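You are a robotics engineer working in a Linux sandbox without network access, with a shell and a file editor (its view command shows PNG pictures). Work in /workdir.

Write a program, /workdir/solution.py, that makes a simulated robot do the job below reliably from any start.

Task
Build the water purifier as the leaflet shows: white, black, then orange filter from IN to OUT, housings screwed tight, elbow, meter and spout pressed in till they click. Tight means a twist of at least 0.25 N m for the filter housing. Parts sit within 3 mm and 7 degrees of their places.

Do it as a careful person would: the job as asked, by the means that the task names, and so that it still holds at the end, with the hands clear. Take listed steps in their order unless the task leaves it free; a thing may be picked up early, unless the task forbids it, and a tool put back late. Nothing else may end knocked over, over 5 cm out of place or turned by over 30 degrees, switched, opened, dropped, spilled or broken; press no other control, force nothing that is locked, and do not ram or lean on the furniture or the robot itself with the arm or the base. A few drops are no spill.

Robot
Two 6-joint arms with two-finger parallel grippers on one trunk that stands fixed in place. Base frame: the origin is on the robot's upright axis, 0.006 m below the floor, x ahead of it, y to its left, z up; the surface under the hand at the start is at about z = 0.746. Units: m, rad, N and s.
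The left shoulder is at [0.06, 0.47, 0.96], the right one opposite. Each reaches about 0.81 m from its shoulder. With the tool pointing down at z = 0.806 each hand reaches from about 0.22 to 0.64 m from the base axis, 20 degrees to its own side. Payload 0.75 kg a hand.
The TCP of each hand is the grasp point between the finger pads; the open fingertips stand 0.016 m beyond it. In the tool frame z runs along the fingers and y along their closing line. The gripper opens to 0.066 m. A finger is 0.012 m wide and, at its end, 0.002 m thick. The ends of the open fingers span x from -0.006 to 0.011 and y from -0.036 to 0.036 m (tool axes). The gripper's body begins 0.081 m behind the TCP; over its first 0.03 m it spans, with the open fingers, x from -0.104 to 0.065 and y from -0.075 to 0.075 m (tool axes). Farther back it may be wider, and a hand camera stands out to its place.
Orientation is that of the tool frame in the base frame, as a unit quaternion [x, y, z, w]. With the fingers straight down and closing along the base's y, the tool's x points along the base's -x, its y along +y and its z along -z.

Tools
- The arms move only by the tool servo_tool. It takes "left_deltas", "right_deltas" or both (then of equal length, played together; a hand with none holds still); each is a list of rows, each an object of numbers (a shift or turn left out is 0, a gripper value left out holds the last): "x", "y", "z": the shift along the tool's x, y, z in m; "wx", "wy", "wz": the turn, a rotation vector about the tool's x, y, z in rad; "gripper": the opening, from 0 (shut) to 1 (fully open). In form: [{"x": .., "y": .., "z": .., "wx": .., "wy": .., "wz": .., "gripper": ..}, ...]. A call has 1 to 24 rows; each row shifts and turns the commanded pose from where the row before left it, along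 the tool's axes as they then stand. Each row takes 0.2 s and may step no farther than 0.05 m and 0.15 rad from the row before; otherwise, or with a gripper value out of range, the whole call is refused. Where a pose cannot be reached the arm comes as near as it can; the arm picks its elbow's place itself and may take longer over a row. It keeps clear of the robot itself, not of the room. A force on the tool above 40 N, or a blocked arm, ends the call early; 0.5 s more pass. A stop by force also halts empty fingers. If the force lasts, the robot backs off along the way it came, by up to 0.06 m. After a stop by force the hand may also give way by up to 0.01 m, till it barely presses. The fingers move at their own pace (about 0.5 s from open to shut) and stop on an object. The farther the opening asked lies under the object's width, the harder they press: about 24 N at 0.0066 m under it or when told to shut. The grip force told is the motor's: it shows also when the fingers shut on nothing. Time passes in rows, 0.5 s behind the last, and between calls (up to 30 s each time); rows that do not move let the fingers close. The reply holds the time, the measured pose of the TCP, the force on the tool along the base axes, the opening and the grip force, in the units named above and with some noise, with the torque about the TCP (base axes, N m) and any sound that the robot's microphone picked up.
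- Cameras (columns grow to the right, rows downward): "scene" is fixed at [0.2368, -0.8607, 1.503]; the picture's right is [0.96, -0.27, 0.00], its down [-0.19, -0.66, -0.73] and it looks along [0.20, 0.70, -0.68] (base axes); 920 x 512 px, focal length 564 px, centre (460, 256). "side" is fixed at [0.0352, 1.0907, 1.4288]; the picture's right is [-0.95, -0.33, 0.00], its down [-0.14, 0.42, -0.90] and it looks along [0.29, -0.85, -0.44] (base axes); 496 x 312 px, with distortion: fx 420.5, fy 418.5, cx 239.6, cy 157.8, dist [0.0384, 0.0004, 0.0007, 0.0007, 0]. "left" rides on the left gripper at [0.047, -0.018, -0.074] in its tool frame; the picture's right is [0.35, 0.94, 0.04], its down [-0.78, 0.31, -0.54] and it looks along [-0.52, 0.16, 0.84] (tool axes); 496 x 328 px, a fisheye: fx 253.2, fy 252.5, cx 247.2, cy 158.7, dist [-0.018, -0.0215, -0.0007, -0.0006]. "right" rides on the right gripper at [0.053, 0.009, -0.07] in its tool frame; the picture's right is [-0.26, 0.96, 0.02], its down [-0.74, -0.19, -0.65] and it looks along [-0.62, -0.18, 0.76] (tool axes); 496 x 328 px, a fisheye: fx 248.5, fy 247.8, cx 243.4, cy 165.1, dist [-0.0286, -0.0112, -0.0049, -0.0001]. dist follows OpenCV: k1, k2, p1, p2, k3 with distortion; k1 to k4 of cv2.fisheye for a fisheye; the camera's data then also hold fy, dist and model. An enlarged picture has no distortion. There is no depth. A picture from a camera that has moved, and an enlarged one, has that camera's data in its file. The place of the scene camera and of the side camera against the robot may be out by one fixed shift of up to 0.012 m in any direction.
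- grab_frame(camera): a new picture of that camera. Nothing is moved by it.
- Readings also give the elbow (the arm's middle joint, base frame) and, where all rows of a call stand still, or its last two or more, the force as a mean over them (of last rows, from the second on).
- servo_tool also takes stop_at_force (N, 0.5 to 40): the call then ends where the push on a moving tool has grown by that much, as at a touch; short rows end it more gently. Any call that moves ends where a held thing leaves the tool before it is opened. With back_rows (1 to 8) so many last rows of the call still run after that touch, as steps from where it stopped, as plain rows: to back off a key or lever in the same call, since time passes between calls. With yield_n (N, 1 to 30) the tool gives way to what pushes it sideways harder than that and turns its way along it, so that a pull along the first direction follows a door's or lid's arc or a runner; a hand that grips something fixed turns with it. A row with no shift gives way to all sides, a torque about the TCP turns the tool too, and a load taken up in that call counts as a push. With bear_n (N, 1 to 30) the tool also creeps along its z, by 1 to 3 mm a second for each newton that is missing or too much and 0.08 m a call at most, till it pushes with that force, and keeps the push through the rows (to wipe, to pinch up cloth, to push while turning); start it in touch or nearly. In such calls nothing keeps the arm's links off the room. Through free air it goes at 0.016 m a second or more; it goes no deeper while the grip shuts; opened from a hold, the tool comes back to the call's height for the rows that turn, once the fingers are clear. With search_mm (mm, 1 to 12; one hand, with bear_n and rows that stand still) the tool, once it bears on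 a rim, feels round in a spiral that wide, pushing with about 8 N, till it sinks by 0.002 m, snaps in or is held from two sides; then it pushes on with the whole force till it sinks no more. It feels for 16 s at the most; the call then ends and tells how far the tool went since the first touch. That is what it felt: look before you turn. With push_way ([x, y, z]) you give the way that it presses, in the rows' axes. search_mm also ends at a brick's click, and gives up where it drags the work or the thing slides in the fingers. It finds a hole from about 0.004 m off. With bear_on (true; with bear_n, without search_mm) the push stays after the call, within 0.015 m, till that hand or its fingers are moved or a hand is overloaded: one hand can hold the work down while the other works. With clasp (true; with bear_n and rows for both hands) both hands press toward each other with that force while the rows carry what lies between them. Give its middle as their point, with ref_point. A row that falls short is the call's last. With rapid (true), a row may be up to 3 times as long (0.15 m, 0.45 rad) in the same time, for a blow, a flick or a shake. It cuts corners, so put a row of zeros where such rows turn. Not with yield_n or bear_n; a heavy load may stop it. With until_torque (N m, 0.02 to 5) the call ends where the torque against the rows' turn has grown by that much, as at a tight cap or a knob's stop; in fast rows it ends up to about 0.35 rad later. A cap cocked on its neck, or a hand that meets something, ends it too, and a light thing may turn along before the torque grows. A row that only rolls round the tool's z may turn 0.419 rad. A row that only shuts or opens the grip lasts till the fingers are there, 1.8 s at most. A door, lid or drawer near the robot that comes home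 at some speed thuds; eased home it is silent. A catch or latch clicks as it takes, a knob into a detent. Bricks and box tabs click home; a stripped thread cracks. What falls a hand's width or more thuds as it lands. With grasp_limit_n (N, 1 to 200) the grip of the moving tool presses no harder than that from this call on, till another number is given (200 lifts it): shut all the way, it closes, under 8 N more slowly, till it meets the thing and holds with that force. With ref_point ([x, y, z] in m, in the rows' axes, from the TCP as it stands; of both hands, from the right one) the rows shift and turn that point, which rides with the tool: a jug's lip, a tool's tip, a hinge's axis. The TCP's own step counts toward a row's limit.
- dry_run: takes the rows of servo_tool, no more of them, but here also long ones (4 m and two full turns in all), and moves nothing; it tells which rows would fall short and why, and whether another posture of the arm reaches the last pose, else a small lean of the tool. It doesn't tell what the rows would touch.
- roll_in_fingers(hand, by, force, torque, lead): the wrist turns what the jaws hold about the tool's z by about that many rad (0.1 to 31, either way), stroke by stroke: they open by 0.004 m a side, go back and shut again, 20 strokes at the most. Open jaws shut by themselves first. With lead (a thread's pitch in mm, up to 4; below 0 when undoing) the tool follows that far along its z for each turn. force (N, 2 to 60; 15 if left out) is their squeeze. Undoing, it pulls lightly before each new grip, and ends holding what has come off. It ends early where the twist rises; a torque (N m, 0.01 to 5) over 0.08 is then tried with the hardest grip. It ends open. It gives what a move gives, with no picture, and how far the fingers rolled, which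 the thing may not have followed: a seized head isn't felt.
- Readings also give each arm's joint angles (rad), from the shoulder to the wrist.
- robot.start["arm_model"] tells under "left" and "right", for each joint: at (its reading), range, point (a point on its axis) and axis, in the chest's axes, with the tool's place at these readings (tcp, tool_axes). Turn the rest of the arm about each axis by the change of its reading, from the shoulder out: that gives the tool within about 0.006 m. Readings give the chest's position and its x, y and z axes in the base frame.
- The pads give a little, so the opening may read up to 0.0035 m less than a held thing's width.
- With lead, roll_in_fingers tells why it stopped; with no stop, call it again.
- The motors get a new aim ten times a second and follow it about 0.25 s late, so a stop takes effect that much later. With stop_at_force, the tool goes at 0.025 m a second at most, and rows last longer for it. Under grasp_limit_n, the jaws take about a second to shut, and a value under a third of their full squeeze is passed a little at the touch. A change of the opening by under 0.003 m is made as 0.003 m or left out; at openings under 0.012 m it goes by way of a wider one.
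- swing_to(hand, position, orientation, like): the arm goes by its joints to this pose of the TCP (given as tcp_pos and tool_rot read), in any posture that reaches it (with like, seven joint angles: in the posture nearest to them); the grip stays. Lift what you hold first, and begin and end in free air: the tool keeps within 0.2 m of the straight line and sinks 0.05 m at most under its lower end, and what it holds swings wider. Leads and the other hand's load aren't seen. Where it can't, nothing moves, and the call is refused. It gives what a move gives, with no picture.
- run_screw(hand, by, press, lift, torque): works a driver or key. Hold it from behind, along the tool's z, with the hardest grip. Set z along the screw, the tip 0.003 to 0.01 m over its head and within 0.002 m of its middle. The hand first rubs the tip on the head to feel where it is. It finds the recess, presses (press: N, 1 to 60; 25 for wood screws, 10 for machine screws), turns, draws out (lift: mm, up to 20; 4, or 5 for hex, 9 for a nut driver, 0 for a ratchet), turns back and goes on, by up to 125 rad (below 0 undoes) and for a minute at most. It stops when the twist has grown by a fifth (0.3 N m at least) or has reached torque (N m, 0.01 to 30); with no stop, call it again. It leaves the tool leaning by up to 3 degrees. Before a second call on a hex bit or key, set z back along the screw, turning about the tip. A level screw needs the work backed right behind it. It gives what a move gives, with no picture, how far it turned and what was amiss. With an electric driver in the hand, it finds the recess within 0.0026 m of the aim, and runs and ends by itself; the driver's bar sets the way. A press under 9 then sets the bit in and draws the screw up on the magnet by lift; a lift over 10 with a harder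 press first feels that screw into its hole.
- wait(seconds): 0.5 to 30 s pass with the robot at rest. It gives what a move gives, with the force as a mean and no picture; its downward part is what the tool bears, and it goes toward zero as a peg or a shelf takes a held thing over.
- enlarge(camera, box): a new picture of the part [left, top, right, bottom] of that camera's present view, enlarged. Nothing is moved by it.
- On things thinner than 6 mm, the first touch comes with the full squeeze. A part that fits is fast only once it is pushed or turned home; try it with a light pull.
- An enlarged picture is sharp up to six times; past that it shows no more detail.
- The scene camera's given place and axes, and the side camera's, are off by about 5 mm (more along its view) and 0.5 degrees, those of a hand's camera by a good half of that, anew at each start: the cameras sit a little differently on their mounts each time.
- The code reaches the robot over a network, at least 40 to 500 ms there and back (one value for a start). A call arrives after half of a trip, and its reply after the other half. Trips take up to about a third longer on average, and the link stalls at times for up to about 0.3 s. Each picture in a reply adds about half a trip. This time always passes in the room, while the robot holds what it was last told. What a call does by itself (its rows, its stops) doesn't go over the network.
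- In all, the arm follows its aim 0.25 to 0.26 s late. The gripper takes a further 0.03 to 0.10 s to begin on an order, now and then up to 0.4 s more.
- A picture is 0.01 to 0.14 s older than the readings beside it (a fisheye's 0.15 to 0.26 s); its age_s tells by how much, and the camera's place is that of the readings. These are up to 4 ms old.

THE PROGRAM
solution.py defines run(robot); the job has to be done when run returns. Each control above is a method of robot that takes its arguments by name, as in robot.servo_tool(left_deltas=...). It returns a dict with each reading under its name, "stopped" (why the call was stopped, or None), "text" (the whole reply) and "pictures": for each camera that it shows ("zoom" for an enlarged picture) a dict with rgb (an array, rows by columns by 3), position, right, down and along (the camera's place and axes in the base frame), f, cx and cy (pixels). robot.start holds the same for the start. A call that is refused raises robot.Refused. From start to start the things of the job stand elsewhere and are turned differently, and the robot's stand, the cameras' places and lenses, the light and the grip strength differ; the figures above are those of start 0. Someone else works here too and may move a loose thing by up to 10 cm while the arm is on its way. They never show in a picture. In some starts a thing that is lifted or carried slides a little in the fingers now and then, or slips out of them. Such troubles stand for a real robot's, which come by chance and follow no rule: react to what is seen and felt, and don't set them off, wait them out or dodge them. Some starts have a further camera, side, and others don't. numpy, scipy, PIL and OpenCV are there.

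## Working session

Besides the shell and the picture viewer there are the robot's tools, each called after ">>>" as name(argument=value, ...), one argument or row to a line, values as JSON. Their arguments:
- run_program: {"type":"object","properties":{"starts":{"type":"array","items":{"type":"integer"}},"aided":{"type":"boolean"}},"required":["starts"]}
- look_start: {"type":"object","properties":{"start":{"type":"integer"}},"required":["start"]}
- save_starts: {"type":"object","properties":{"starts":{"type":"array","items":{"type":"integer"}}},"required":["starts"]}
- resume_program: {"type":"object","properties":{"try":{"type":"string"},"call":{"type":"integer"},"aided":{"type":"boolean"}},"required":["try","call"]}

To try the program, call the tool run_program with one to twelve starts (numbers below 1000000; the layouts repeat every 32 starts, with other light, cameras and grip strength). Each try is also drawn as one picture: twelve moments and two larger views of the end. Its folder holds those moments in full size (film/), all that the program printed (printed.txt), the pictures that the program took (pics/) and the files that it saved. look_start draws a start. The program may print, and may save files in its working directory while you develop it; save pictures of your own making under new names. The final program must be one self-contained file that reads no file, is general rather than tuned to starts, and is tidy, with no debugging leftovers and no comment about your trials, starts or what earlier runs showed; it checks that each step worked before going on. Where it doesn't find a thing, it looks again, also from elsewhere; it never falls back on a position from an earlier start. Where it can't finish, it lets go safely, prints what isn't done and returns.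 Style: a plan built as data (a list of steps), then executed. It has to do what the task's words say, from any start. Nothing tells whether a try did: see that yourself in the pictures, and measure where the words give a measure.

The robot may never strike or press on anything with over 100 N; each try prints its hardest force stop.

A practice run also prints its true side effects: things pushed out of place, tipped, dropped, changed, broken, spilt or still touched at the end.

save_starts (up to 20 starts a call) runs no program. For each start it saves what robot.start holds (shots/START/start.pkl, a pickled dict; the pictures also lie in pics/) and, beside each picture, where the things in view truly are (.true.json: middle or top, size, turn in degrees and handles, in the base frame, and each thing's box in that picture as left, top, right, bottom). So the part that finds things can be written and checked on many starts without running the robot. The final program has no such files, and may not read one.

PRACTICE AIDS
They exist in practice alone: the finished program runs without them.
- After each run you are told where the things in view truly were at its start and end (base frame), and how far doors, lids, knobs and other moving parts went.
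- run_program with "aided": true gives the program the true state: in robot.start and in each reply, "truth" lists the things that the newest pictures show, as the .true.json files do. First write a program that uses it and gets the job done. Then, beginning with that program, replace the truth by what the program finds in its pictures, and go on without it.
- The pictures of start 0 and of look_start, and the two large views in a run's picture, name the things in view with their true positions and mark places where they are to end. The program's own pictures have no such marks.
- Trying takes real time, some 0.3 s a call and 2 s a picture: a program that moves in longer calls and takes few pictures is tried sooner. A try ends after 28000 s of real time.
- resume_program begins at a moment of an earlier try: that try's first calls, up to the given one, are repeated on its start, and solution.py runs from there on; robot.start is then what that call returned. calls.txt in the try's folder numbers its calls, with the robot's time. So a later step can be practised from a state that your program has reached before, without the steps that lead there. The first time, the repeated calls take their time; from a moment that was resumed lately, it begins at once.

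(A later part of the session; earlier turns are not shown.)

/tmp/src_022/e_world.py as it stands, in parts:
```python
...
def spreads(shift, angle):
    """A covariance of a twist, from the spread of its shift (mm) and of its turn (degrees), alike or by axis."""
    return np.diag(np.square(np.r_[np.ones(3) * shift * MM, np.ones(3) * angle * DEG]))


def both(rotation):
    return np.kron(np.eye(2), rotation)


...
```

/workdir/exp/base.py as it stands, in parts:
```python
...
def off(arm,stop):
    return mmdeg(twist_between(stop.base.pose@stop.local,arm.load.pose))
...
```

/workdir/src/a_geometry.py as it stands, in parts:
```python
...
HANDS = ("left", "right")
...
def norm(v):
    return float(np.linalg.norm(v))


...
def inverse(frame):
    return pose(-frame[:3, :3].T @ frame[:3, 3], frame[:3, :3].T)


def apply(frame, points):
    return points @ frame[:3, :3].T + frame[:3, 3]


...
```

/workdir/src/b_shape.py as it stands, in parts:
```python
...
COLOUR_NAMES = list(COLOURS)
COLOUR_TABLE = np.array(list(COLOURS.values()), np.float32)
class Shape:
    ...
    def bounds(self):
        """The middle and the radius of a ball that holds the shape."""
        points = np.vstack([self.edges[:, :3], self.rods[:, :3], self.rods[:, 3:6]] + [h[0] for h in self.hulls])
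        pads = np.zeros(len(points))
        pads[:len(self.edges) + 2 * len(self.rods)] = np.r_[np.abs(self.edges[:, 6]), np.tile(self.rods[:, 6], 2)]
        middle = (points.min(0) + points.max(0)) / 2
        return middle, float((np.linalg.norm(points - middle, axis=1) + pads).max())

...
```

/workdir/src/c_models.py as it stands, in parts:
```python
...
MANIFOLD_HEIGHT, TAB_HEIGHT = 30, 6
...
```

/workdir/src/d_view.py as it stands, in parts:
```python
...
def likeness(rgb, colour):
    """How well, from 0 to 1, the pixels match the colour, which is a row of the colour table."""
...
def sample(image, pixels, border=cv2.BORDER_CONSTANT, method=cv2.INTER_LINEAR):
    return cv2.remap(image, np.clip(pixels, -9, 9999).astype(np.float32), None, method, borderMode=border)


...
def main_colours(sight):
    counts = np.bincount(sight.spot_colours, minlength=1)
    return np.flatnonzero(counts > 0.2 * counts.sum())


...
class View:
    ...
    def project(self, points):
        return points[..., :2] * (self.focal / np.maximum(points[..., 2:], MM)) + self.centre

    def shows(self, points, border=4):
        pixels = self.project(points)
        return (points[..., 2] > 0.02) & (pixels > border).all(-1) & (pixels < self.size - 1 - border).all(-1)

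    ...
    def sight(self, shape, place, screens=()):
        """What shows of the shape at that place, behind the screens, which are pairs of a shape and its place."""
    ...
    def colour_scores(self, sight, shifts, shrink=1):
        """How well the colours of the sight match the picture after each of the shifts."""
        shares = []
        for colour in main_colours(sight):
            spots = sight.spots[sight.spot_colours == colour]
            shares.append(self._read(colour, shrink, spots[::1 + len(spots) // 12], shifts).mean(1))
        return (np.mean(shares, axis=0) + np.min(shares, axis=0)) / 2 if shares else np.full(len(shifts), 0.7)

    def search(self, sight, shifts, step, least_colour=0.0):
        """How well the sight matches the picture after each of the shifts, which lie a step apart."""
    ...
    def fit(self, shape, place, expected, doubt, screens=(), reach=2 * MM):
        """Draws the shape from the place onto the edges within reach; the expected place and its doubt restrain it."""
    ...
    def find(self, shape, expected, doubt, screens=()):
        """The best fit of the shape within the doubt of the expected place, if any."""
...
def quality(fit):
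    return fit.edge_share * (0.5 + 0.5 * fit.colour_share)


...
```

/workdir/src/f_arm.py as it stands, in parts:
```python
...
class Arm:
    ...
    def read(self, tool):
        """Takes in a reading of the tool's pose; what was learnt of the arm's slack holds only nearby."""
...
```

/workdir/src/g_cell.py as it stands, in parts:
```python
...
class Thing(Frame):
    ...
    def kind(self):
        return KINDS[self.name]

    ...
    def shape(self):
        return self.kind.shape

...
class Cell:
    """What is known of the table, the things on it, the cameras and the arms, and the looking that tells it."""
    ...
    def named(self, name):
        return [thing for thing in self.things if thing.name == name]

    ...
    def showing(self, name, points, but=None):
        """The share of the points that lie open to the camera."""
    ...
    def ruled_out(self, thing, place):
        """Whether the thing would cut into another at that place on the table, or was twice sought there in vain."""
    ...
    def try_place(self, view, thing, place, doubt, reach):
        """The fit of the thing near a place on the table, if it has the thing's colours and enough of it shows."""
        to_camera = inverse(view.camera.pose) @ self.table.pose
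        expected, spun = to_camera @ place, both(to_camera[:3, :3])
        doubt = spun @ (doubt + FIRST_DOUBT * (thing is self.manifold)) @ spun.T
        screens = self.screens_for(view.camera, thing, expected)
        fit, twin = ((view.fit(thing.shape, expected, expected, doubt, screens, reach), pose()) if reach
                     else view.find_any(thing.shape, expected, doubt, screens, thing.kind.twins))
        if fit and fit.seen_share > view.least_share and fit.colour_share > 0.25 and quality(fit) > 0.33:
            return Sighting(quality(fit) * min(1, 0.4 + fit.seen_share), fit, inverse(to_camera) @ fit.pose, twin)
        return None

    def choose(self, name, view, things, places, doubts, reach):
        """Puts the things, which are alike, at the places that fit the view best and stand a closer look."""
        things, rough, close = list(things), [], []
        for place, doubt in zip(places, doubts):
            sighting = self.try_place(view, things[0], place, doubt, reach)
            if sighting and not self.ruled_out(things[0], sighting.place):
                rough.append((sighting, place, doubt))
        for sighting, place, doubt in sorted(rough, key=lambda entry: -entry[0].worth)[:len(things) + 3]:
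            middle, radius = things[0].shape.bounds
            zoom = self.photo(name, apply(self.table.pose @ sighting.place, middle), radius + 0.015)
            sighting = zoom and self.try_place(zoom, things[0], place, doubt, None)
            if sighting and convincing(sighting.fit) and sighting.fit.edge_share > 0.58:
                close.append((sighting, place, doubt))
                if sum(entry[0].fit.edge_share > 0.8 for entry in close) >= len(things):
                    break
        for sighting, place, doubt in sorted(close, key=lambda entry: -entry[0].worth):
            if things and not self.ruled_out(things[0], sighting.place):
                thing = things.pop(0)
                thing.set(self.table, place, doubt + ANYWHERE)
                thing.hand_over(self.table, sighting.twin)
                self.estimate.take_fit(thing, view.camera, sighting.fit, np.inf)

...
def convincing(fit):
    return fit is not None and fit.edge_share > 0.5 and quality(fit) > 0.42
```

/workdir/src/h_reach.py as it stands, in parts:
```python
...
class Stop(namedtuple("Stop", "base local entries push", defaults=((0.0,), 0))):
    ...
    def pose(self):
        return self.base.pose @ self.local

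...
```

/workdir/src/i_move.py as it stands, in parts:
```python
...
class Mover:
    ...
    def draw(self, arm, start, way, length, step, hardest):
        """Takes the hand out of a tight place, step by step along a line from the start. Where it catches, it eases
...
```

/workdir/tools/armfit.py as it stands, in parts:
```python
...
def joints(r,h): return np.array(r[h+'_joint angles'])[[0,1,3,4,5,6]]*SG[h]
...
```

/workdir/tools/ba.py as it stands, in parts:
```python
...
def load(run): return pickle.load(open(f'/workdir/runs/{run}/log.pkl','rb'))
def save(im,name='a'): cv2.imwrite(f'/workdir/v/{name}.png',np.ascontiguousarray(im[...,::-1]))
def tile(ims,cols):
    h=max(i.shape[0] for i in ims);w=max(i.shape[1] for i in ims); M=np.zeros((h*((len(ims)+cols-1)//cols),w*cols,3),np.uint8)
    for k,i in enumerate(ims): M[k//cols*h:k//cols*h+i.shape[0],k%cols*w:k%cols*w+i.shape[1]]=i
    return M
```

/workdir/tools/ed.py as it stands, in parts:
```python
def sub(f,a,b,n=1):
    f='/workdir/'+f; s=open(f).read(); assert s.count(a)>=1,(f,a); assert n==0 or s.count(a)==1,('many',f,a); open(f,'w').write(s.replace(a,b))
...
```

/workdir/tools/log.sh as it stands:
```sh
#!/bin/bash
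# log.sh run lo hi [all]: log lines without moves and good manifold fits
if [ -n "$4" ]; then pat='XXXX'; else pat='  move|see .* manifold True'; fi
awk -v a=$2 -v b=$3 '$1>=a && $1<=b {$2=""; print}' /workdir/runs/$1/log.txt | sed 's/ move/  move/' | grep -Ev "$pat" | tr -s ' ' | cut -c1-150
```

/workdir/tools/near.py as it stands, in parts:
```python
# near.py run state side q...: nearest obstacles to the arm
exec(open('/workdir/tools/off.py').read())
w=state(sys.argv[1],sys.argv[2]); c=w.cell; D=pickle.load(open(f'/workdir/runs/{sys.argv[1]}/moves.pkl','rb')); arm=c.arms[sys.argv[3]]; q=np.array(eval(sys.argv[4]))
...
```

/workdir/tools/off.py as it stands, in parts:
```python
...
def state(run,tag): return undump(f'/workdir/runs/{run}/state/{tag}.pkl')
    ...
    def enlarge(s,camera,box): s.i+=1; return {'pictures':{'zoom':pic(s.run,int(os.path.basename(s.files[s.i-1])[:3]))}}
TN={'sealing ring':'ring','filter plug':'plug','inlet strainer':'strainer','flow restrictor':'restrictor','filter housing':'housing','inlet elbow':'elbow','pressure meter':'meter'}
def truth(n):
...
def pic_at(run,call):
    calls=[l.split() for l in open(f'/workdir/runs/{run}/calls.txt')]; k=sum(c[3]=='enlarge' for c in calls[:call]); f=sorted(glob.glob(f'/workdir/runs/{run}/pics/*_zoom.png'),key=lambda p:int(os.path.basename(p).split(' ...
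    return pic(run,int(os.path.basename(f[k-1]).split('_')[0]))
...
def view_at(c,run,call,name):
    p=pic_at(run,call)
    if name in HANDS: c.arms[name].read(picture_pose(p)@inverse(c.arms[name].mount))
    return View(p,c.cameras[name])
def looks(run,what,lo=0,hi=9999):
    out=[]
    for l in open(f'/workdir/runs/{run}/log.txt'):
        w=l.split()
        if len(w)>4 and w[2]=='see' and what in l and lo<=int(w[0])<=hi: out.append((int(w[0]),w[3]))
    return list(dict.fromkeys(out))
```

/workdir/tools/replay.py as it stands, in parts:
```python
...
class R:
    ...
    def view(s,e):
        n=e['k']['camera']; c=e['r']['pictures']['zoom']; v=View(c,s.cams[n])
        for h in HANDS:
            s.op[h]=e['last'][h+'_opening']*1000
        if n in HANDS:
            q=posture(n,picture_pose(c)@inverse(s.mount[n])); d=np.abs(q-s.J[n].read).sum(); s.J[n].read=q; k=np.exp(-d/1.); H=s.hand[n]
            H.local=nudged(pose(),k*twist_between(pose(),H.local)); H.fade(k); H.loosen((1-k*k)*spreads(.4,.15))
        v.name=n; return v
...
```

```bash
cd /workdir && tools/log.sh 038_start109 1092 1153 all | cut -c1-120; cat > /tmp/t2.py <<'E'
exec(open('/workdir/tools/off.py').read())
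run='038_start109'
w=state(run,'s24'); c=w.cell
calls=[l.split() for l in open(f'/workdir/runs/{run}/calls.txt')]
print([ (x[0],x[3][:3]) for x in calls[1090:1155]])
ims=[]
for x in calls[1092:1153]:
    if x[3]=='enlarge':
        p=pic_at(run,int(x[0])); im=cv2.resize(p['rgb'],(240,int(240*p['rgb'].shape[0]/p['rgb'].shape[1]))); cv2.putText(im,x[0],(2,12),0,.45,(0,255,255),1); ims.append(im)
save(tile(ims,7))
E
python3 /tmp/t2.py
```

```text
1092 see left manifold True e0.70 c0.84 s0.17 [-0. -0.1 0.1 -0.1 -0. -0.1]
1092 see left elbow True e0.85 c0.80 s0.73 [ 0.1 0.8 -0.4 -1. 0.7 -1.3]
1092 SEEN elbow True [-78. 125.1 21.3 0.2 -0.2 90.1]
1092 STEP 24 bring the spout over early if the meter would bar its way
1092 LEG spout 3.0 0.1s right tilt 40>40 w12 from [328.4 136.7 801.5] to [ -78. -125. 24.] yaw 180 True
1092 STEP 25 click the meter into its port
1094 move left 41 err [-1. 1.8 0.6 -0.2 -0.1 -0. ] F [-1.9 7.3 3.6] T [0.28, -0.01, -0.06] op 66.0
1099 search scene meter 0/1 2.2s
1109 search side meter 0/1 2.7s
1112 move left 26 err [-0.4 0.9 -3.5 0.6 0.2 -0.1] F [-6.1 6.2 -3.4] T [0.16, 0.0, 0.01] op 66.0
1117 search left meter 0/1 2.3s
1119 move left 8 err [-0.1 0.5 1.6 -0.1 -0.3 -0.2] F [-9.1 4.9 -0.7] T [0.22, 0.19, -0.07] op 66.0
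1124 search left meter 0/1 2.6s
1126 move left 9 err [ 1.1 -1.2 1.8 -0.4 -0.4 0.2] F [ 7.5 -3.8 -0.6] T [-0.21, -0.2, 0.04] op 66.0
1128 search left meter 0/1 2.8s
1130 move left 7 err [-1.5 0.5 -3.6 0.3 0.6 -0.1] F [-8. 0.7 -0.5] T [0.14, 0.22, -0.09] op 66.0
1135 search left meter 0/1 1.6s
1137 move left 20 err [ 1.2 0.5 1.1 0.6 0.1 -0. ] F [ 0. 1.8 -4. ] T [0.24, -0.03, -0.03] op 66.0
1138 move right 22 err [ 0.1 1.2 -2. -0. 0.5 -0. ] F [2.1 0.4 4.6] T [-0.27, 0.16, 0.0] op 65.6
1141 search right meter 0/1 2.0s
1143 move right 7 err [-0.7 -0.9 1.7 0. 0. 0.1] F [-9.7 -4.7 -2.1] T [-0.19, 0.2, -0.01] op 65.6
1145 search right meter 0/1 1.9s
1147 move right 10 err [ 1.9 -1.2 1.8 -0. -0.5 0.3] F [ 6.9 -0.6 0.9] T [0.11, -0.07, -0.01] op 65.6
1148 search right meter 0/1 2.0s
1150 move right 7 err [ 1.1 0.2 -3.3 0.1 0.7 -0.3] F [-9.3 -0.4 -1.2] T [-0.03, 0.19, 0.0] op 65.6
1152 search right meter 0/1 1.8s
1152 LOCATED meter False None
1152 TROUBLE the meter was not found
1153 move right 15 err [ 1.4 1.7 0.7 -0.5 -0.1 -0.3] F [ 1.6 -6.9 3.3] T [-0.23, 0.03, -0.01] op 65.6
[('1091', 'ser'), ('1092', 'enl'), ('1093', 'ser'), ('1094', 'ser'), ('1095', 'enl'), ('1096', 'enl'), ('1097', 'enl'), ('1098', 'enl'), ('1099', 'enl'), ('1100', 'enl'), ('1101', 'enl'), ('1102', 'enl'), ('1103', 'enl'), ('1104', 'enl'), ('1105', 'enl'), ('1106', 'enl'), ('1107', 'enl'), ('1108', 'enl'), ('1109', 'enl'), ('1110', 'ser'), ('1111', 'ser'), ('1112', 'ser'), ('1113', 'enl'), ('1114', 'enl'), ('1115', 'enl'), ('1116', 'enl'), ('1117', 'enl'), ('1118', 'ser'), ('1119', 'ser'), ('1120', 'enl'), ('1121', 'enl'), ('1122', 'enl'), ('1123', 'enl'), ('1124', 'enl'), ('1125', 'ser'), ('1126', 'ser'), ('1127', 'enl'), ('1128', 'enl'), ('1129', 'ser'), ('1130', 'ser'), ('1131', 'enl'), ('1132', 'enl'), ('1133',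 'enl'), ('1134', 'enl'), ('1135', 'enl'), ('1136', 'ser'), ('1137', 'ser'), ('1138', 'ser'), ('1139', 'enl'), ('1140', 'enl'), ('1141', 'enl'), ('1142', 'ser'), ('1143', 'ser'), ('1144', 'enl'), ('1145', 'enl'), ('1146', 'ser'), ('1147', 'ser'), ('1148', 'enl'), ('1149', 'ser'), ('1150', 'ser'), ('1151', 'enl'), ('1152', 'enl'), ('1153', 'ser'), ('1154', 'enl'), ('1155', 'enl')]
```

View /workdir/v/a.png

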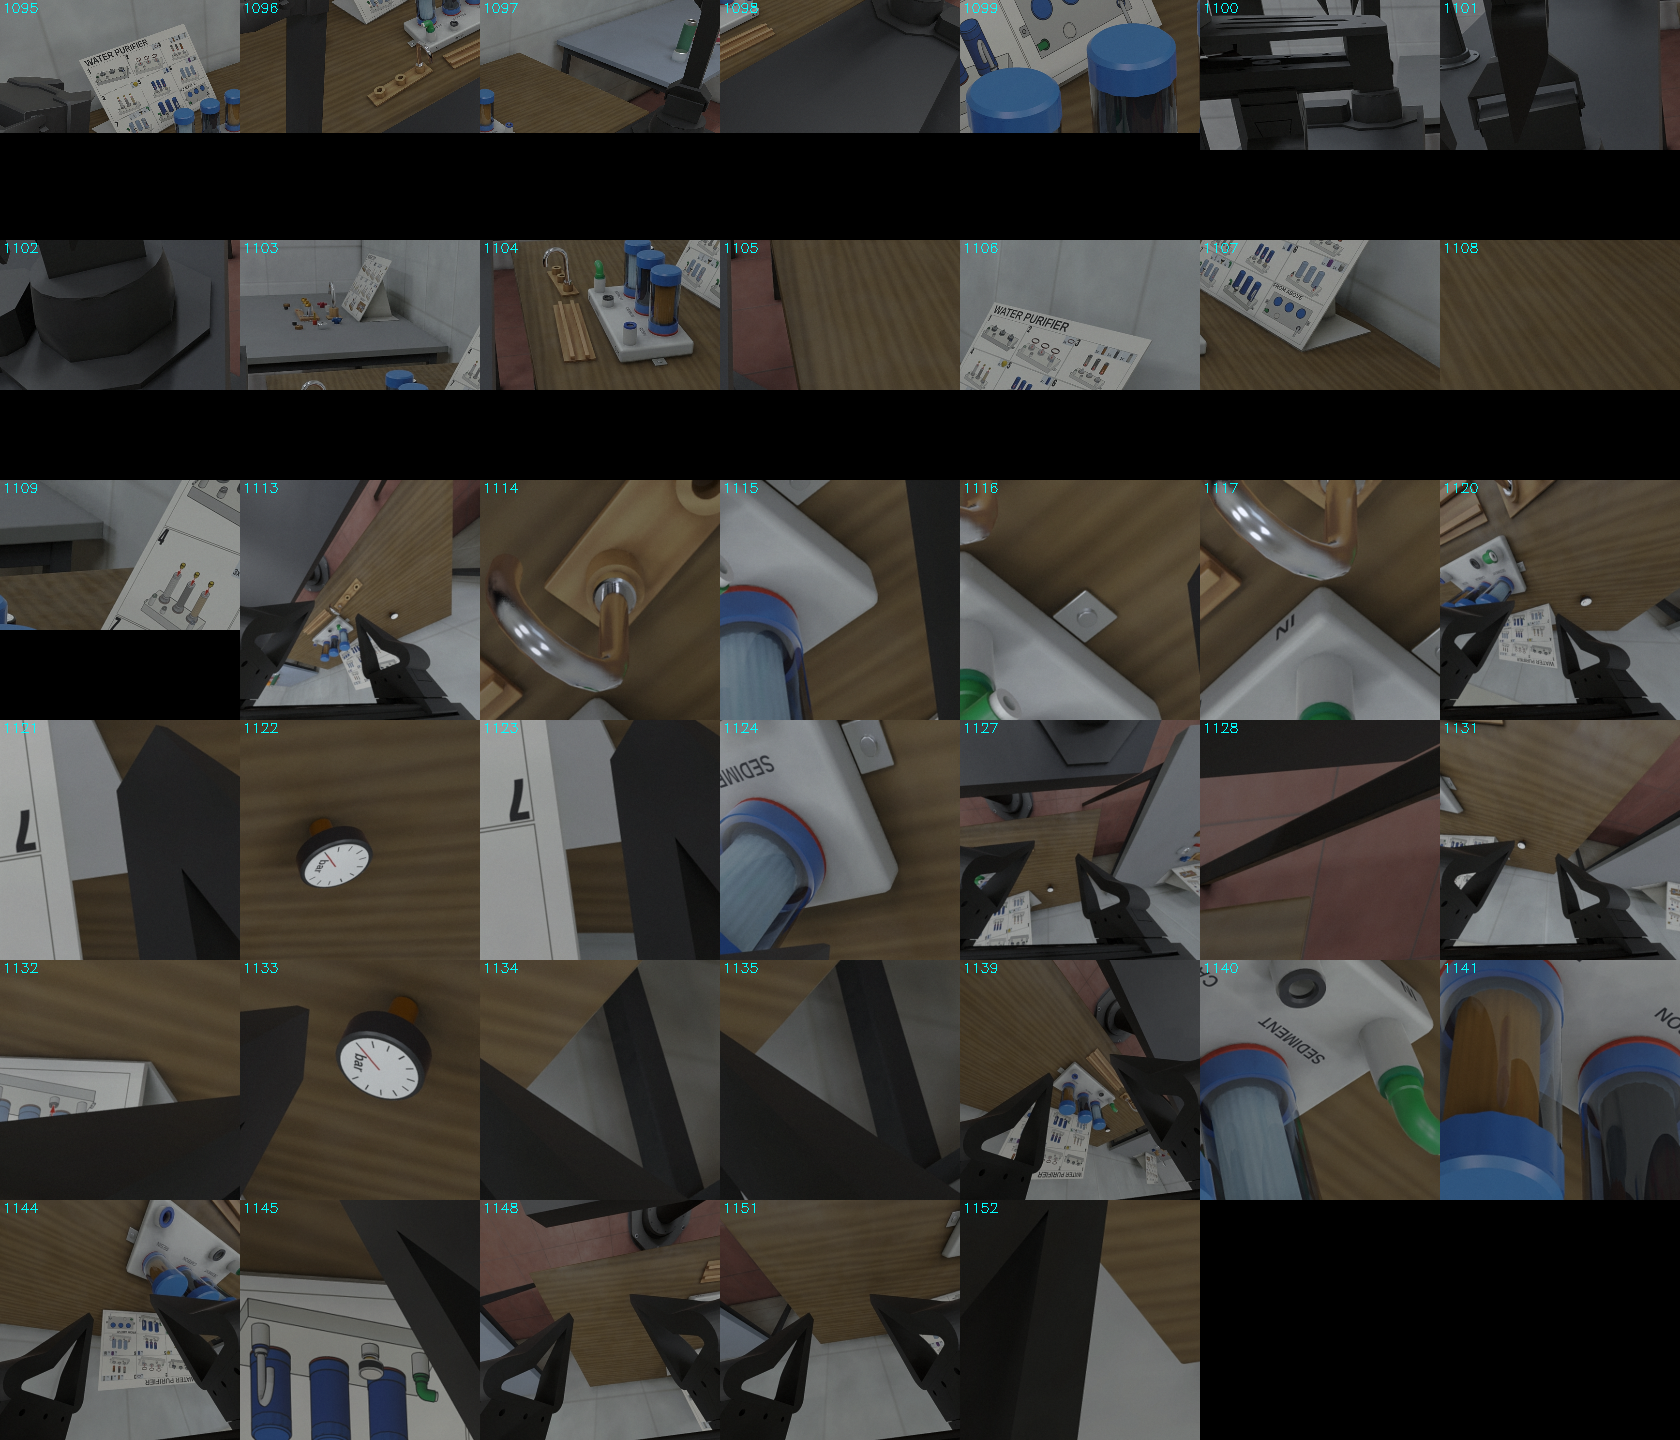

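```bash
cd /workdir && cat > /tmp/t1.py <<'E'
exec(open('/workdir/tools/off.py').read())
run='038_start109'
w=state(run,'s24'); c=w.cell
m=c.named('meter')[0]
ims=[]
for pano,n in ((1120,1122),(1131,1133)):
    v=view_at(c,run,n,'left'); c.arms['left'].opening=.066
    place=pose(np.array([.615,.323,0.]))
    tc=inverse(v.camera.pose)@c.table.pose
    d=spreads(np.array([8,8,.3]),np.array([.1,.1,0])); sp=both(tc[:3,:3])
    for dd in (d,spreads(8,3)):
        f=v.find(m.shape,tc@place,sp@dd@sp.T)
        print(n,f.edge_share,f.colour_share,f.seen_share,(inverse(tc)@f.pose)[:3,3]*1000)
        ims.append(draw(v,[(m.shape,f.pose,())])); 
    s=v.sight(m.shape,f.pose)
    px=sample(v.image,v.project(s.spots)[None])[0]
    for p,cc in zip(px,s.spot_colours):
        l=np.log(p+12); print(COLOUR_NAMES[cc],p.round(),'%.2f %.2f %.2f -> %.2f'%((l[0]-l[1]),(l[2]-l[1]),np.log(p.mean()+12),likeness(p,COLOUR_TABLE[cc])))
    print([COLOUR_NAMES[k] for k in main_colours(s)],COLOUR_NAMES[m.shape.chief_colour])
save(tile(ims,4))
E
python3 /tmp/t1.py
```

```text
1122 0.9391540098702277 0.72113854 1.0 [615.8 316.2   0. ]
1122 0.9504845120043558 0.71347034 1.0 [615.8 316.3   0. ]
brass [57. 36. 19.] 0.35 -0.46 3.90 -> 0.25
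brass [63. 35.  7.] 0.45 -0.91 3.85 -> 0.85
brass [61. 36.  6.] 0.42 -0.97 3.83 -> 0.94
brass [53. 31.  6.] 0.42 -0.85 3.73 -> 0.82
black [39. 33. 29.] 0.13 -0.08 3.82 -> 0.98
black [27. 26. 25.] 0.04 -0.01 3.64 -> 0.97
black [25. 22. 22.] 0.08 0.00 3.56 -> 0.95
black [25. 22. 22.] 0.10 -0.00 3.55 -> 0.95
white [179. 183. 186.] -0.02 0.01 5.27 -> 0.88
white [177. 181. 184.] -0.02 0.01 5.26 -> 0.89
white [177. 182. 184.] -0.03 0.01 5.26 -> 0.89
white [183. 188. 189.] -0.02 0.01 5.29 -> 0.91
white [167. 170. 172.] -0.02 0.01 5.20 -> 0.89
white [180. 185. 187.] -0.02 0.01 5.28 -> 0.88
['white', 'black', 'brass'] black
1133 0.9830044249515548 0.80330575 1.0 [614.4 315.3  -0.3]
1133 0.9822850237004772 0.8091756 1.0 [614.9 315.2  -0.8]
brass [54. 32.  9.] 0.40 -0.77 3.78 -> 0.70
brass [62. 36.  6.] 0.44 -0.98 3.84 -> 0.93
brass [63. 35.  6.] 0.47 -0.94 3.84 -> 0.85
brass [59. 35.  9.] 0.40 -0.81 3.84 -> 0.76
black [29. 24. 23.] 0.12 -0.04 3.62 -> 0.98
black [26. 23. 24.] 0.08 0.03 3.59 -> 0.87
black [27. 24. 25.] 0.06 0.02 3.62 -> 0.91
black [31. 28. 28.] 0.08 -0.01 3.71 -> 0.97
white [176. 180. 182.] -0.02 0.01 5.26 -> 0.89
white [176. 181. 182.] -0.03 0.01 5.26 -> 0.90
white [178. 183. 184.] -0.02 0.01 5.27 -> 0.91
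white [181. 183. 186.] -0.01 0.01 5.27 -> 0.90
white [175. 179. 181.] -0.02 0.01 5.25 -> 0.90
white [179. 184. 186.] -0.02 0.01 5.27 -> 0.89
['white', 'black', 'brass'] black
```

View /workdir/v/a.png

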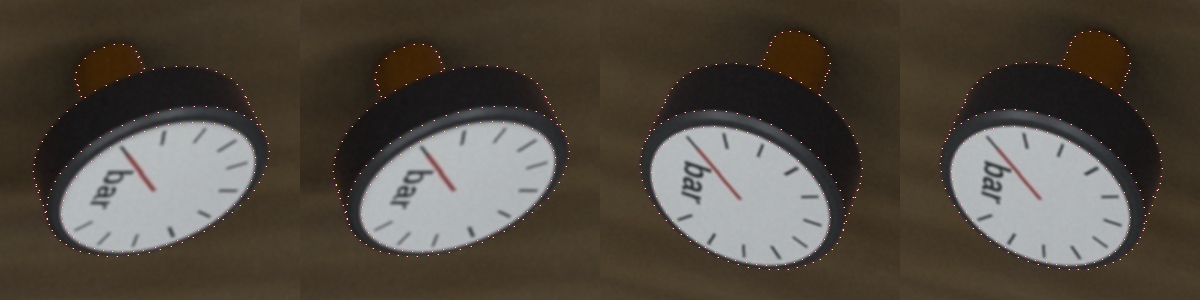

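```bash
cd /workdir && cat > /tmp/t1.py <<'E'
exec(open('/workdir/tools/off.py').read())
run='038_start109'
for pano,n,near in ((1120,1122,(.68,.1)),(1131,1133,(.68,.4))):
    w=state(run,'s24'); c=w.cell
    m=c.named('meter')[0]; print('blanks',m.blanks)
    c.arms['left'].opening=.066
    mv=[d for d in pickle.load(open(f'/workdir/runs/{run}/moves.pkl','rb')) if d['call']<=pano and d['side']=='left'][-1]
    c.arms['left'].joints.read=mv['q']
    v=view_at(c,run,pano,'left'); z=view_at(c,run,n,'left')
    def photo(name,p,r):
        print('   photo',p*1000); return z if norm(p[:2]-(.615,.316))<.04 else None
    c.photo=photo
    old=Cell.try_place
    def tp(s,view,thing,place,doubt,reach):
        r=old(s,view,thing,place,doubt,reach)
        if norm(place[:2,3]-(.615,.316))<.05 or r: print('try',place[:3,3]*1000,place[:3,2],reach,r and '%.2f e%.2f c%.2f s%.2f'%(r.worth,r.fit.edge_share,r.fit.colour_share,r.fit.seen_share), r and s.ruled_out(thing,r.place))
        return r
    Cell.try_place=tp
    c.search('left',v,[m],m.kind.downs,(np.array(near),.22),(0,MANIFOLD_HEIGHT))
    Cell.try_place=old
    print(pano,m.parent and m.middle, 'focal',v.focal)
E
python3 /tmp/t1.py
```

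```text
blanks []
try [617.6 318.3   0. ] [0. 0. 1.] 0.003845 None None
try [666.8 314.4   5.4] [-0.9  0.2  0.4] 0.003845 0.54 e0.62 c0.76 s1.00 False
try [800.2 195.2   5.4] [-0.8 -0.4  0.4] 0.003845 0.56 e0.63 c0.88 s0.54 False
try [557.9  56.9   5.4] [-0.8  0.4  0.4] 0.003845 0.34 e0.46 c0.79 s0.43 True
try [ 708.  -130.2    5.4] [-0.3  0.9  0.4] 0.003845 0.30 e0.39 c0.94 s0.40 False
try [748.2 202.5   5.4] [-0.7 -0.5  0.4] 0.003845 0.34 e0.47 c0.42 s0.66 False
try [815.4 179.9  19. ] [-1.  0.  0.] 0.003845 0.40 e0.56 c0.50 s0.55 False
try [719.8 239.1  19. ] [-0.1 -1.   0. ] 0.003845 0.31 e0.57 c0.47 s0.33 False
   photo [776.6 188.  754.8]
   photo [635.4 321.6 754.6]
   photo [794.6 180.2 760.2]
   photo [731.5 191.3 755.4]
1120 None focal 136.3
blanks []
try [613.8 314.6   0. ] [0. 0. 1.] 0.003845 None None
try [661.7 295.4   5.4] [-0.8  0.4  0.4] 0.003845 0.49 e0.71 c0.38 s1.00 False
try [672.5 616.9   5.4] [-0.6 -0.7  0.4] 0.003845 0.45 e0.50 c0.77 s0.79 False
try [902.  602.5   5.4] [-0.7 -0.5  0.4] 0.003845 0.37 e0.56 c0.83 s0.32 False
try [659.8 191.    5.4] [-0.7 -0.5  0.4] 0.003845 0.54 e0.62 c0.95 s0.49 False
try [705.7 618.3   5.4] [-0.9  0.   0.4] 0.003845 0.30 e0.41 c0.64 s0.51 False
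try [685.4 633.8  19. ] [-0.7 -0.7  0. ] 0.003845 0.39 e0.43 c0.82 s0.62 False
try [900.7 614.6  19. ] [-0.7 -0.7  0. ] 0.003845 0.38 e0.51 c0.85 s0.40 False
   photo [648.8 168.9 757. ]
   photo [657.  301.2 755.5]
   photo [656.3 601.7 755.6]
   photo [673.5 616.3 760.3]
1131 None focal 136.3
```

```bash
cd /workdir && cat > /tmp/t1.py <<'E'
exec(open('/workdir/tools/off.py').read())
run='038_start109'; ims=[]
for pano,n,near in ((1113,0,0),(1120,1122,(.68,.1)),(1127,0,0),(1131,1133,(.68,.4))):
    w=state(run,'s24'); c=w.cell
    m=c.named('meter')[0]
    c.arms['left'].opening=.066
    mv=[d for d in pickle.load(open(f'/workdir/runs/{run}/moves.pkl','rb')) if d['call']<=pano and d['side']=='left'][-1]
    c.arms['left'].joints.read=mv['q']
    v=view_at(c,run,pano,'left')
    place=pose(np.array([.615,.316,0.]))
    tc=inverse(v.camera.pose)@c.table.pose
    d=spreads(np.array([6,6,.3]),np.array([.1,.1,0])); sp=both(tc[:3,:3])
    f=v.fit(m.shape,tc@place,tc@place,sp@d@sp.T,(),.004)
    print(pano,'dist',norm((tc@place)[:3,3]),'cam',v.camera.pose[:3,3],f.edge_share,f.colour_share,f.seen_share,f.count,(inverse(tc)@f.pose)[:3,3]*1000)
    ims.append(draw(v,[(m.shape,f.pose,())]))
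    s=v.sight(m.shape,f.pose)
    px=sample(v.image,v.project(s.spots)[None])[0]
    print([(COLOUR_NAMES[cc],round(float(likeness(p,COLOUR_TABLE[cc])),2)) for p,cc in zip(px,s.spot_colours)])
save(tile(ims,4))
E
python3 /tmp/t1.py; grep -n "def viewpoints" -A42 src/h_*.py; grep -n "def parking" -A22 src/h_*.py
```

```text
1113 dist 0.519639050744156 cam [0.2 0.2 1.1] 0.9239287838381195 0.17962468 1.0 31.93925282178763 [617.5 315.6  -0. ]
[('brass', 0.13), ('brass', 0.25), ('brass', 0.22), ('brass', 0.12), ('black', 1.0), ('black', 0.99), ('black', 1.0), ('black', 0.99), ('white', 0.93), ('white', 0.92), ('white', 0.89), ('white', 0.91), ('white', 0.9), ('white', 0.92)]
1120 dist 0.3531220489070095 cam [0.4 0.2 1. ] 0.784856351122661 0.14597905 1.0 44.47224228760652 [616.6 316.7  -0.1]
[('brass', 0.07), ('brass', 0.19), ('brass', 0.23), ('brass', 0.1), ('black', 0.99), ('black', 0.98), ('black', 0.96), ('black', 0.99), ('white', 0.89), ('white', 0.9), ('white', 0.88), ('white', 0.91), ('white', 0.87), ('white', 0.88)]
1127 dist 0.4770137139423895 cam [0.2 0.4 1. ] 0.9405247612516984 0.16724716 1.0 26.071793086635466 [615.5 315.1  -0.1]
[('brass', 0.12), ('brass', 0.2), ('brass', 0.22), ('brass', 0.14), ('black', 0.99), ('black', 1.0), ('black', 1.0), ('black', 1.0), ('white', 0.95), ('white', 0.93), ('white', 0.91), ('white', 0.92), ('white', 0.91), ('white', 0.92)]
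1131 dist 0.3566581346340813 cam [0.4 0.4 1. ] 0.8871212612583562 0.13277541 1.0 34.00883539554542 [615.1 315.3  -0.1]
[('brass', 0.08), ('brass', 0.19), ('brass', 0.18), ('brass', 0.08), ('black', 1.0), ('black', 0.97), ('black', 0.97), ('black', 0.99), ('white', 0.91), ('white', 0.91), ('white', 0.9), ('white', 0.93), ('white', 0.91), ('white', 0.92)]
src/h_plan.py:117:def viewpoints(cell, arm, point, count, across=None):
src/h_plan.py-118-    """Postures, each as unlike the others as may be, from which the hand's camera faces the point.
src/h_plan.py-119-
src/h_plan.py-120-    A flat thing's turn shows best from above and aslant: across is the normal of its plane."""
src/h_plan.py-121-    random, outward = np.random.default_rng(1), yaw_of(point - SHOULDERS[arm.side])
src/h_plan.py-122-    rotations = (spin(2, outward + random.uniform(-0.9, 0.9, 900)) @ spin(1, np.pi - random.uniform(-0.2, 0.9, 900))
src/h_plan.py-123-                 @ spin(2, random.uniform(-np.pi, np.pi, 900)))
src/h_plan.py-124-    lens = arm.camera.local
src/h_plan.py-125-    rays, ranges = rotations @ unit(lens[:3, 2] - 0.15 * lens[:3, 1]), random.uniform(0.27, 0.42, (900, 1))
src/h_plan.py-126-    q = posture(arm.side, frames(point - rotations @ lens[:3, 3] - rays * ranges, rotations))
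src/h_plan.py-127-    middles, radii = arm.balls(q, FULL_OPENING)
src/h_plan.py-128-    fine = (strain(q) < 0.3) & ((middles[..., 2] - radii).min(1) > cell.table.pose[2, 3] + 0.19)
src/h_plan.py-129-    fine[fine] = clearances(cell, middles[fine], radii).min(1) > 0.039
src/h_plan.py-130-    best = fine if across is None else fine & (rays[:, 2] < -0.65) & (np.abs(np.abs(rays @ across) - 0.47) < 0.2)
src/h_plan.py-131-    q = q[best if best.sum() >= count else fine]
src/h_plan.py-132-    chosen = list(q[np.argsort(np.abs(q - arm.q).sum(1))[:1]])
src/h_plan.py-133-    while 0 < len(chosen) < min(count, len(q)):
src/h_plan.py-134-        unlike = np.linalg.norm((q[:, None] - chosen) * (1, 2, 1.5, 1.2, 1.2, 0.5), axis=2).min(1)
src/h_plan.py-135-        chosen.append(q[unlike.argmax()])
src/h_plan.py-136-    return sorted(chosen, key=lambda angles: angles[5])
src/h_plan.py:101:def parking(cell, arm):
src/h_plan.py-102-    """A posture beside the table in which the arm hides little of it from the fixed cameras."""
src/h_plan.py-103-    spots = np.stack(np.meshgrid(np.linspace(0.25, 0.8, 12), np.linspace(-0.65, 0.55, 25), TABLE_HEIGHT), -1)
src/h_plan.py-104-
src/h_plan.py-105-    def hidden_share(q, name):
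src/h_plan.py-106-        eye = cell.cameras[name].pose[:3, 3]
src/h_plan.py-107-        return arm_shape(arm.side, q).hides(spots.reshape(-1, 3), eye, 0.02).mean()
src/h_plan.py-108-
src/h_plan.py-109-    headings = spin(2, np.arange(60, 111, 10) * DEG * (1 if arm.side == "left" else -1))
src/h_plan.py-110-    postures = posture(arm.side, frames(SHOULDERS[arm.side] + headings @ (0.25, 0, 0.14), headings @ turn(np.pi * Y)))
src/h_plan.py-111-    weights = {name: 1 if name == "scene" else 0.4 for name in cell.fixed_cameras}
src/h_plan.py-112-    costs = [0.01 * abs(q[0]) + sum(weight * hidden_share(q, name) for name, weight in weights.items())
src/h_plan.py-113-             for q in postures]
src/h_plan.py-114-    return postures[np.argmin(costs)]
src/h_plan.py-115-
src/h_plan.py-116-
src/h_plan.py-117-def viewpoints(cell, arm, point, count, across=None):
src/h_plan.py-118-    """Postures, each as unlike the others as may be, from which the hand's camera faces the point.
src/h_plan.py-119-
src/h_plan.py-120-    A flat thing's turn shows best from above and aslant: across is the normal of its plane."""
src/h_plan.py-121-    random, outward = np.random.default_rng(1), yaw_of(point - SHOULDERS[arm.side])
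src/h_plan.py-122-    rotations = (spin(2, outward + random.uniform(-0.9, 0.9, 900)) @ spin(1, np.pi - random.uniform(-0.2, 0.9, 900))
src/h_plan.py-123-                 @ spin(2, random.uniform(-np.pi, np.pi, 900)))
```

View /workdir/v/a.png

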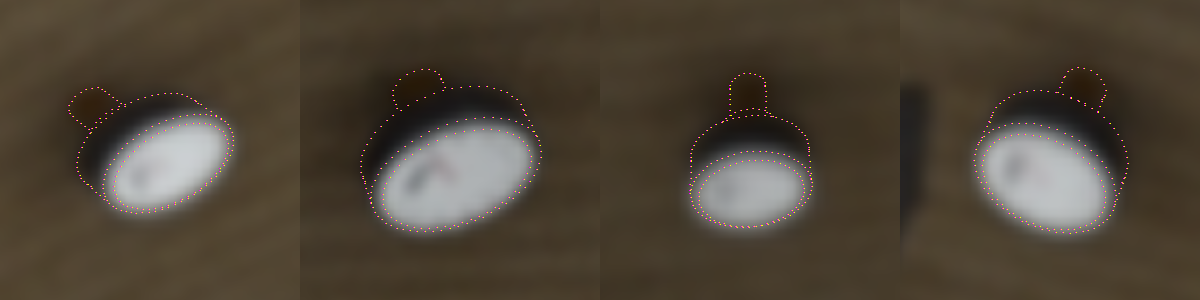

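```bash
cd /workdir && cat > tools/recall.py <<'E'
# recall.py runs...: does the rough stage of a hand-camera search keep the true place among those looked at closely?
exec(open('/workdir/tools/off.py').read())
import collections
dlog=lambda *a:None
tot=collections.defaultdict(list)
for run in sys.argv[1:]:
    moves=pickle.load(open(f'/workdir/runs/{run}/moves.pkl','rb'))
    end=[int(l.split()[0]) for l in open(f'/workdir/runs/{run}/log.txt') if 'STEP 3 ' in l][0]
    panos=[(n,s) for n,s in looks(run,'manifold',0,end) if s in HANDS][::3]
    w=state(run,'s3'); c=w.cell; q0={s:a.joints.read.copy() for s,a in c.arms.items()}
    for n,s in panos:
        for k,a in c.arms.items(): a.joints.read=q0[k]
        c.arms[s].opening=.066; c.arms[s].joints.read=[d for d in moves if d['call']<=n and d['side']==s][-1]['q']
        v=view_at(c,run,n,s)
        for t in c.loose:
            if t.name not in ('meter','plug','strainer','restrictor','elbow') or norm(t.middle-v.camera.pose[:3,3])>.46: continue
            if c.showing(s,apply(t.pose,t.shape.edges[::4,:3]),t)<.95 or not v.shows(apply(inverse(v.camera.pose),t.middle),20): continue
            mid=t.middle; asked=[]; t.parent=None
            old=Cell.try_place; rough=[]
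            def tp(s_,view,thing,place,doubt,reach):
                r=old(s_,view,thing,place,doubt,reach)
                if r and not s_.ruled_out(thing,r.place): rough.append(r)
                return r
            Cell.try_place=tp; c.photo=lambda *a:None
            c.search(s,v,[t],t.kind.downs,(mid+(.05,-.04,0),.22),(0,MANIFOLD_HEIGHT)); Cell.try_place=old
            t.parent=c.table
            rough.sort(key=lambda r:-r.worth)
            ok=[norm(apply(c.table.pose@r.place,t.shape.bounds[0])-mid)<.012 and (t.name=='elbow' or abs(r.place[2,2])>.9) for r in rough]
            rank=ok.index(True) if any(ok) else -1
            tot[t.name].append(rank)
for k,r in tot.items(): print(k,'%d/%d'%(sum(0<=x<4 for x in r),len(r)),r)
E
ls -d runs/037* runs/038* | tr '\n' ' '; (time python3 tools/recall.py $(cd runs; ls -d 038*)) 2>&1 | tail -12 &
python3 tools/recall.py $(cd runs; ls -d 037*) 2>&1 | tail; wait
```

```text
runs/037_start100 runs/037_start101 runs/037_start102 runs/037_start104 runs/037_start106 runs/037_start107 runs/037_start92 runs/037_start95 runs/038_start108 runs/038_start109 runs/038_start110 runs/038_start111 runs/038_start112 runs/038_start113 runs/038_start132 runs/038_start138 meter 3/3 [0, 0, 0]
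plug 32/35 [2, 0, -1, 0, 0, 0, 1, 0, -1, 0, 0, 0, 0, 0, 0, 1, 0, 0, 0, 0, 0, 1, 0, 0, -1, 0, 1, 1, 0, 0, 0, 0, 1, 0, 1]
restrictor 6/8 [0, 0, 0, -1, 0, 0, 0, -1]
elbow 6/7 [0, 0, 0, 0, -1, 0, 0]
strainer 3/3 [2, 0, 1]

real	0m34.811s
user	0m33.987s
sys	0m0.149s
strainer 8/8 [0, 0, 0, 0, 0, 0, 0, 0]
plug 31/34 [0, 1, 0, 0, 0, 0, 1, 0, 0, -1, 0, 1, 0, 1, 0, 0, -1, 0, 0, 0, 0, 1, 0, 0, 0, 1, 0, 0, 0, 0, -1, 0, 0, 0]
elbow 4/4 [0, 0, 0, 0]
meter 2/3 [0, -1, 0]
restrictor 8/10 [0, 0, -1, 0, 0, -1, 0, 0, 0, 0]
```

```bash
cd /workdir && cat tools/ed.py && python3 - <<'E'
exec(open('/workdir/tools/ed.py').read())
sub('src/g_cell.py','''        """The fit of the thing near a place on the table, if it has the thing's colours and enough of it shows."""''','''        """The fit of the thing near a place on the table, if it is passable and enough of the thing shows."""''')
sub('src/g_cell.py','''fit.seen_share > view.least_share and fit.colour_share > 0.25 and quality(fit) > 0.33:''','''fit.seen_share > view.least_share and quality(fit) > 0.33:''')
sub('src/g_cell.py','''[:len(things) + 3]:''','''[:len(things) + 5]:''')
sub('src/g_cell.py','''            if sighting and convincing(sighting.fit) and sighting.fit.edge_share > 0.58:''','''            if sighting and convincing(fit := sighting.fit) and fit.edge_share > 0.58 and fit.colour_share > 0.25:''')
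E
sed -i 's/0<=x<4/0<=x<6/' tools/recall.py
(time python3 tools/recall.py $(cd runs; ls -d 038*)) 2>&1 | tail -12 &
python3 tools/recall.py $(cd runs; ls -d 037*) 2>&1 | tail; wait
```

```text
def sub(f,a,b,n=1):
    f='/workdir/'+f; s=open(f).read(); assert s.count(a)>=1,(f,a); assert n==0 or s.count(a)==1,('many',f,a); open(f,'w').write(s.replace(a,b))
def between(f,a,b,new):
    f='/workdir/'+f; s=open(f).read(); i=s.index(a); j=s.index(b,i+1) if b else len(s); open(f,'w').write(s[:i]+new+s[j:])
meter 3/3 [0, 0, 0]
plug 34/35 [2, 0, 1, 0, 0, 0, 1, 0, 0, 0, 0, 0, 0, 0, 0, 1, 0, 0, 0, 0, 0, 1, 0, 0, -1, 0, 1, 1, 0, 0, 0, 0, 1, 0, 1]
restrictor 6/8 [0, 0, 0, -1, 0, 0, 0, -1]
elbow 6/7 [0, 0, 0, 0, -1, 0, 0]
strainer 3/3 [2, 0, 1]

real	0m34.189s
user	0m33.859s
sys	0m0.170s
strainer 8/8 [0, 0, 0, 0, 0, 0, 0, 0]
plug 32/34 [0, 1, 0, 0, 0, 0, 1, 0, 0, 1, 0, 1, 0, 1, 0, 0, -1, 0, 0, 0, 0, 1, 0, 0, 0, 1, 0, 0, 0, 0, -1, 0, 0, 0]
elbow 4/4 [0, 0, 0, 0]
meter 2/3 [0, -1, 0]
restrictor 8/10 [0, 0, -1, 0, 0, -1, 0, 0, 0, 0]
```

```bash
cd /workdir && python3 - <<'E'
s=open('tools/recall.py').read()
s=s.replace("            tot[t.name].append(rank)\n","""            tot[t.name].append(rank)
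            if rank<0:
                e=inverse(v.camera.pose)@t.pose; f=v.fit(t.shape,e,e,spreads(2,1),(),.003); sg=v.sight(t.shape,e)
                ims.append(draw(v,[(t.shape,e,())],200,'%s %d\\ne%.2f c%.2f n%d\\ns%.2f cs%.2f'%(run[-7:],n,f.edge_share,f.colour_share,f.count,v.search(sg,np.zeros((1,3)),.002)[0],v.colour_scores(sg,np.zeros((1,3)))[0])))
""").replace("tot=collections","ims=[]; tot=collections")+"if ims: save(tile(ims,6))\n"
open('tools/recall.py','w').write(s)
E
python3 tools/recall.py $(cd runs; ls -d 037* 038*) 2>&1 | tail
```

```text
strainer 11/11 [0, 0, 0, 0, 0, 0, 0, 0, 2, 0, 1]
plug 66/69 [0, 1, 0, 0, 0, 0, 1, 0, 0, 1, 0, 1, 0, 1, 0, 0, -1, 0, 0, 0, 0, 1, 0, 0, 0, 1, 0, 0, 0, 0, -1, 0, 0, 0, 2, 0, 1, 0, 0, 0, 1, 0, 0, 0, 0, 0, 0, 0, 0, 1, 0, 0, 0, 0, 0, 1, 0, 0, -1, 0, 1, 1, 0, 0, 0, 0, 1, 0, 1]
elbow 10/11 [0, 0, 0, 0, 0, 0, 0, 0, -1, 0, 0]
meter 5/6 [0, -1, 0, 0, 0, 0]
restrictor 14/18 [0, 0, -1, 0, 0, -1, 0, 0, 0, 0, 0, 0, 0, -1, 0, 0, 0, -1]
```

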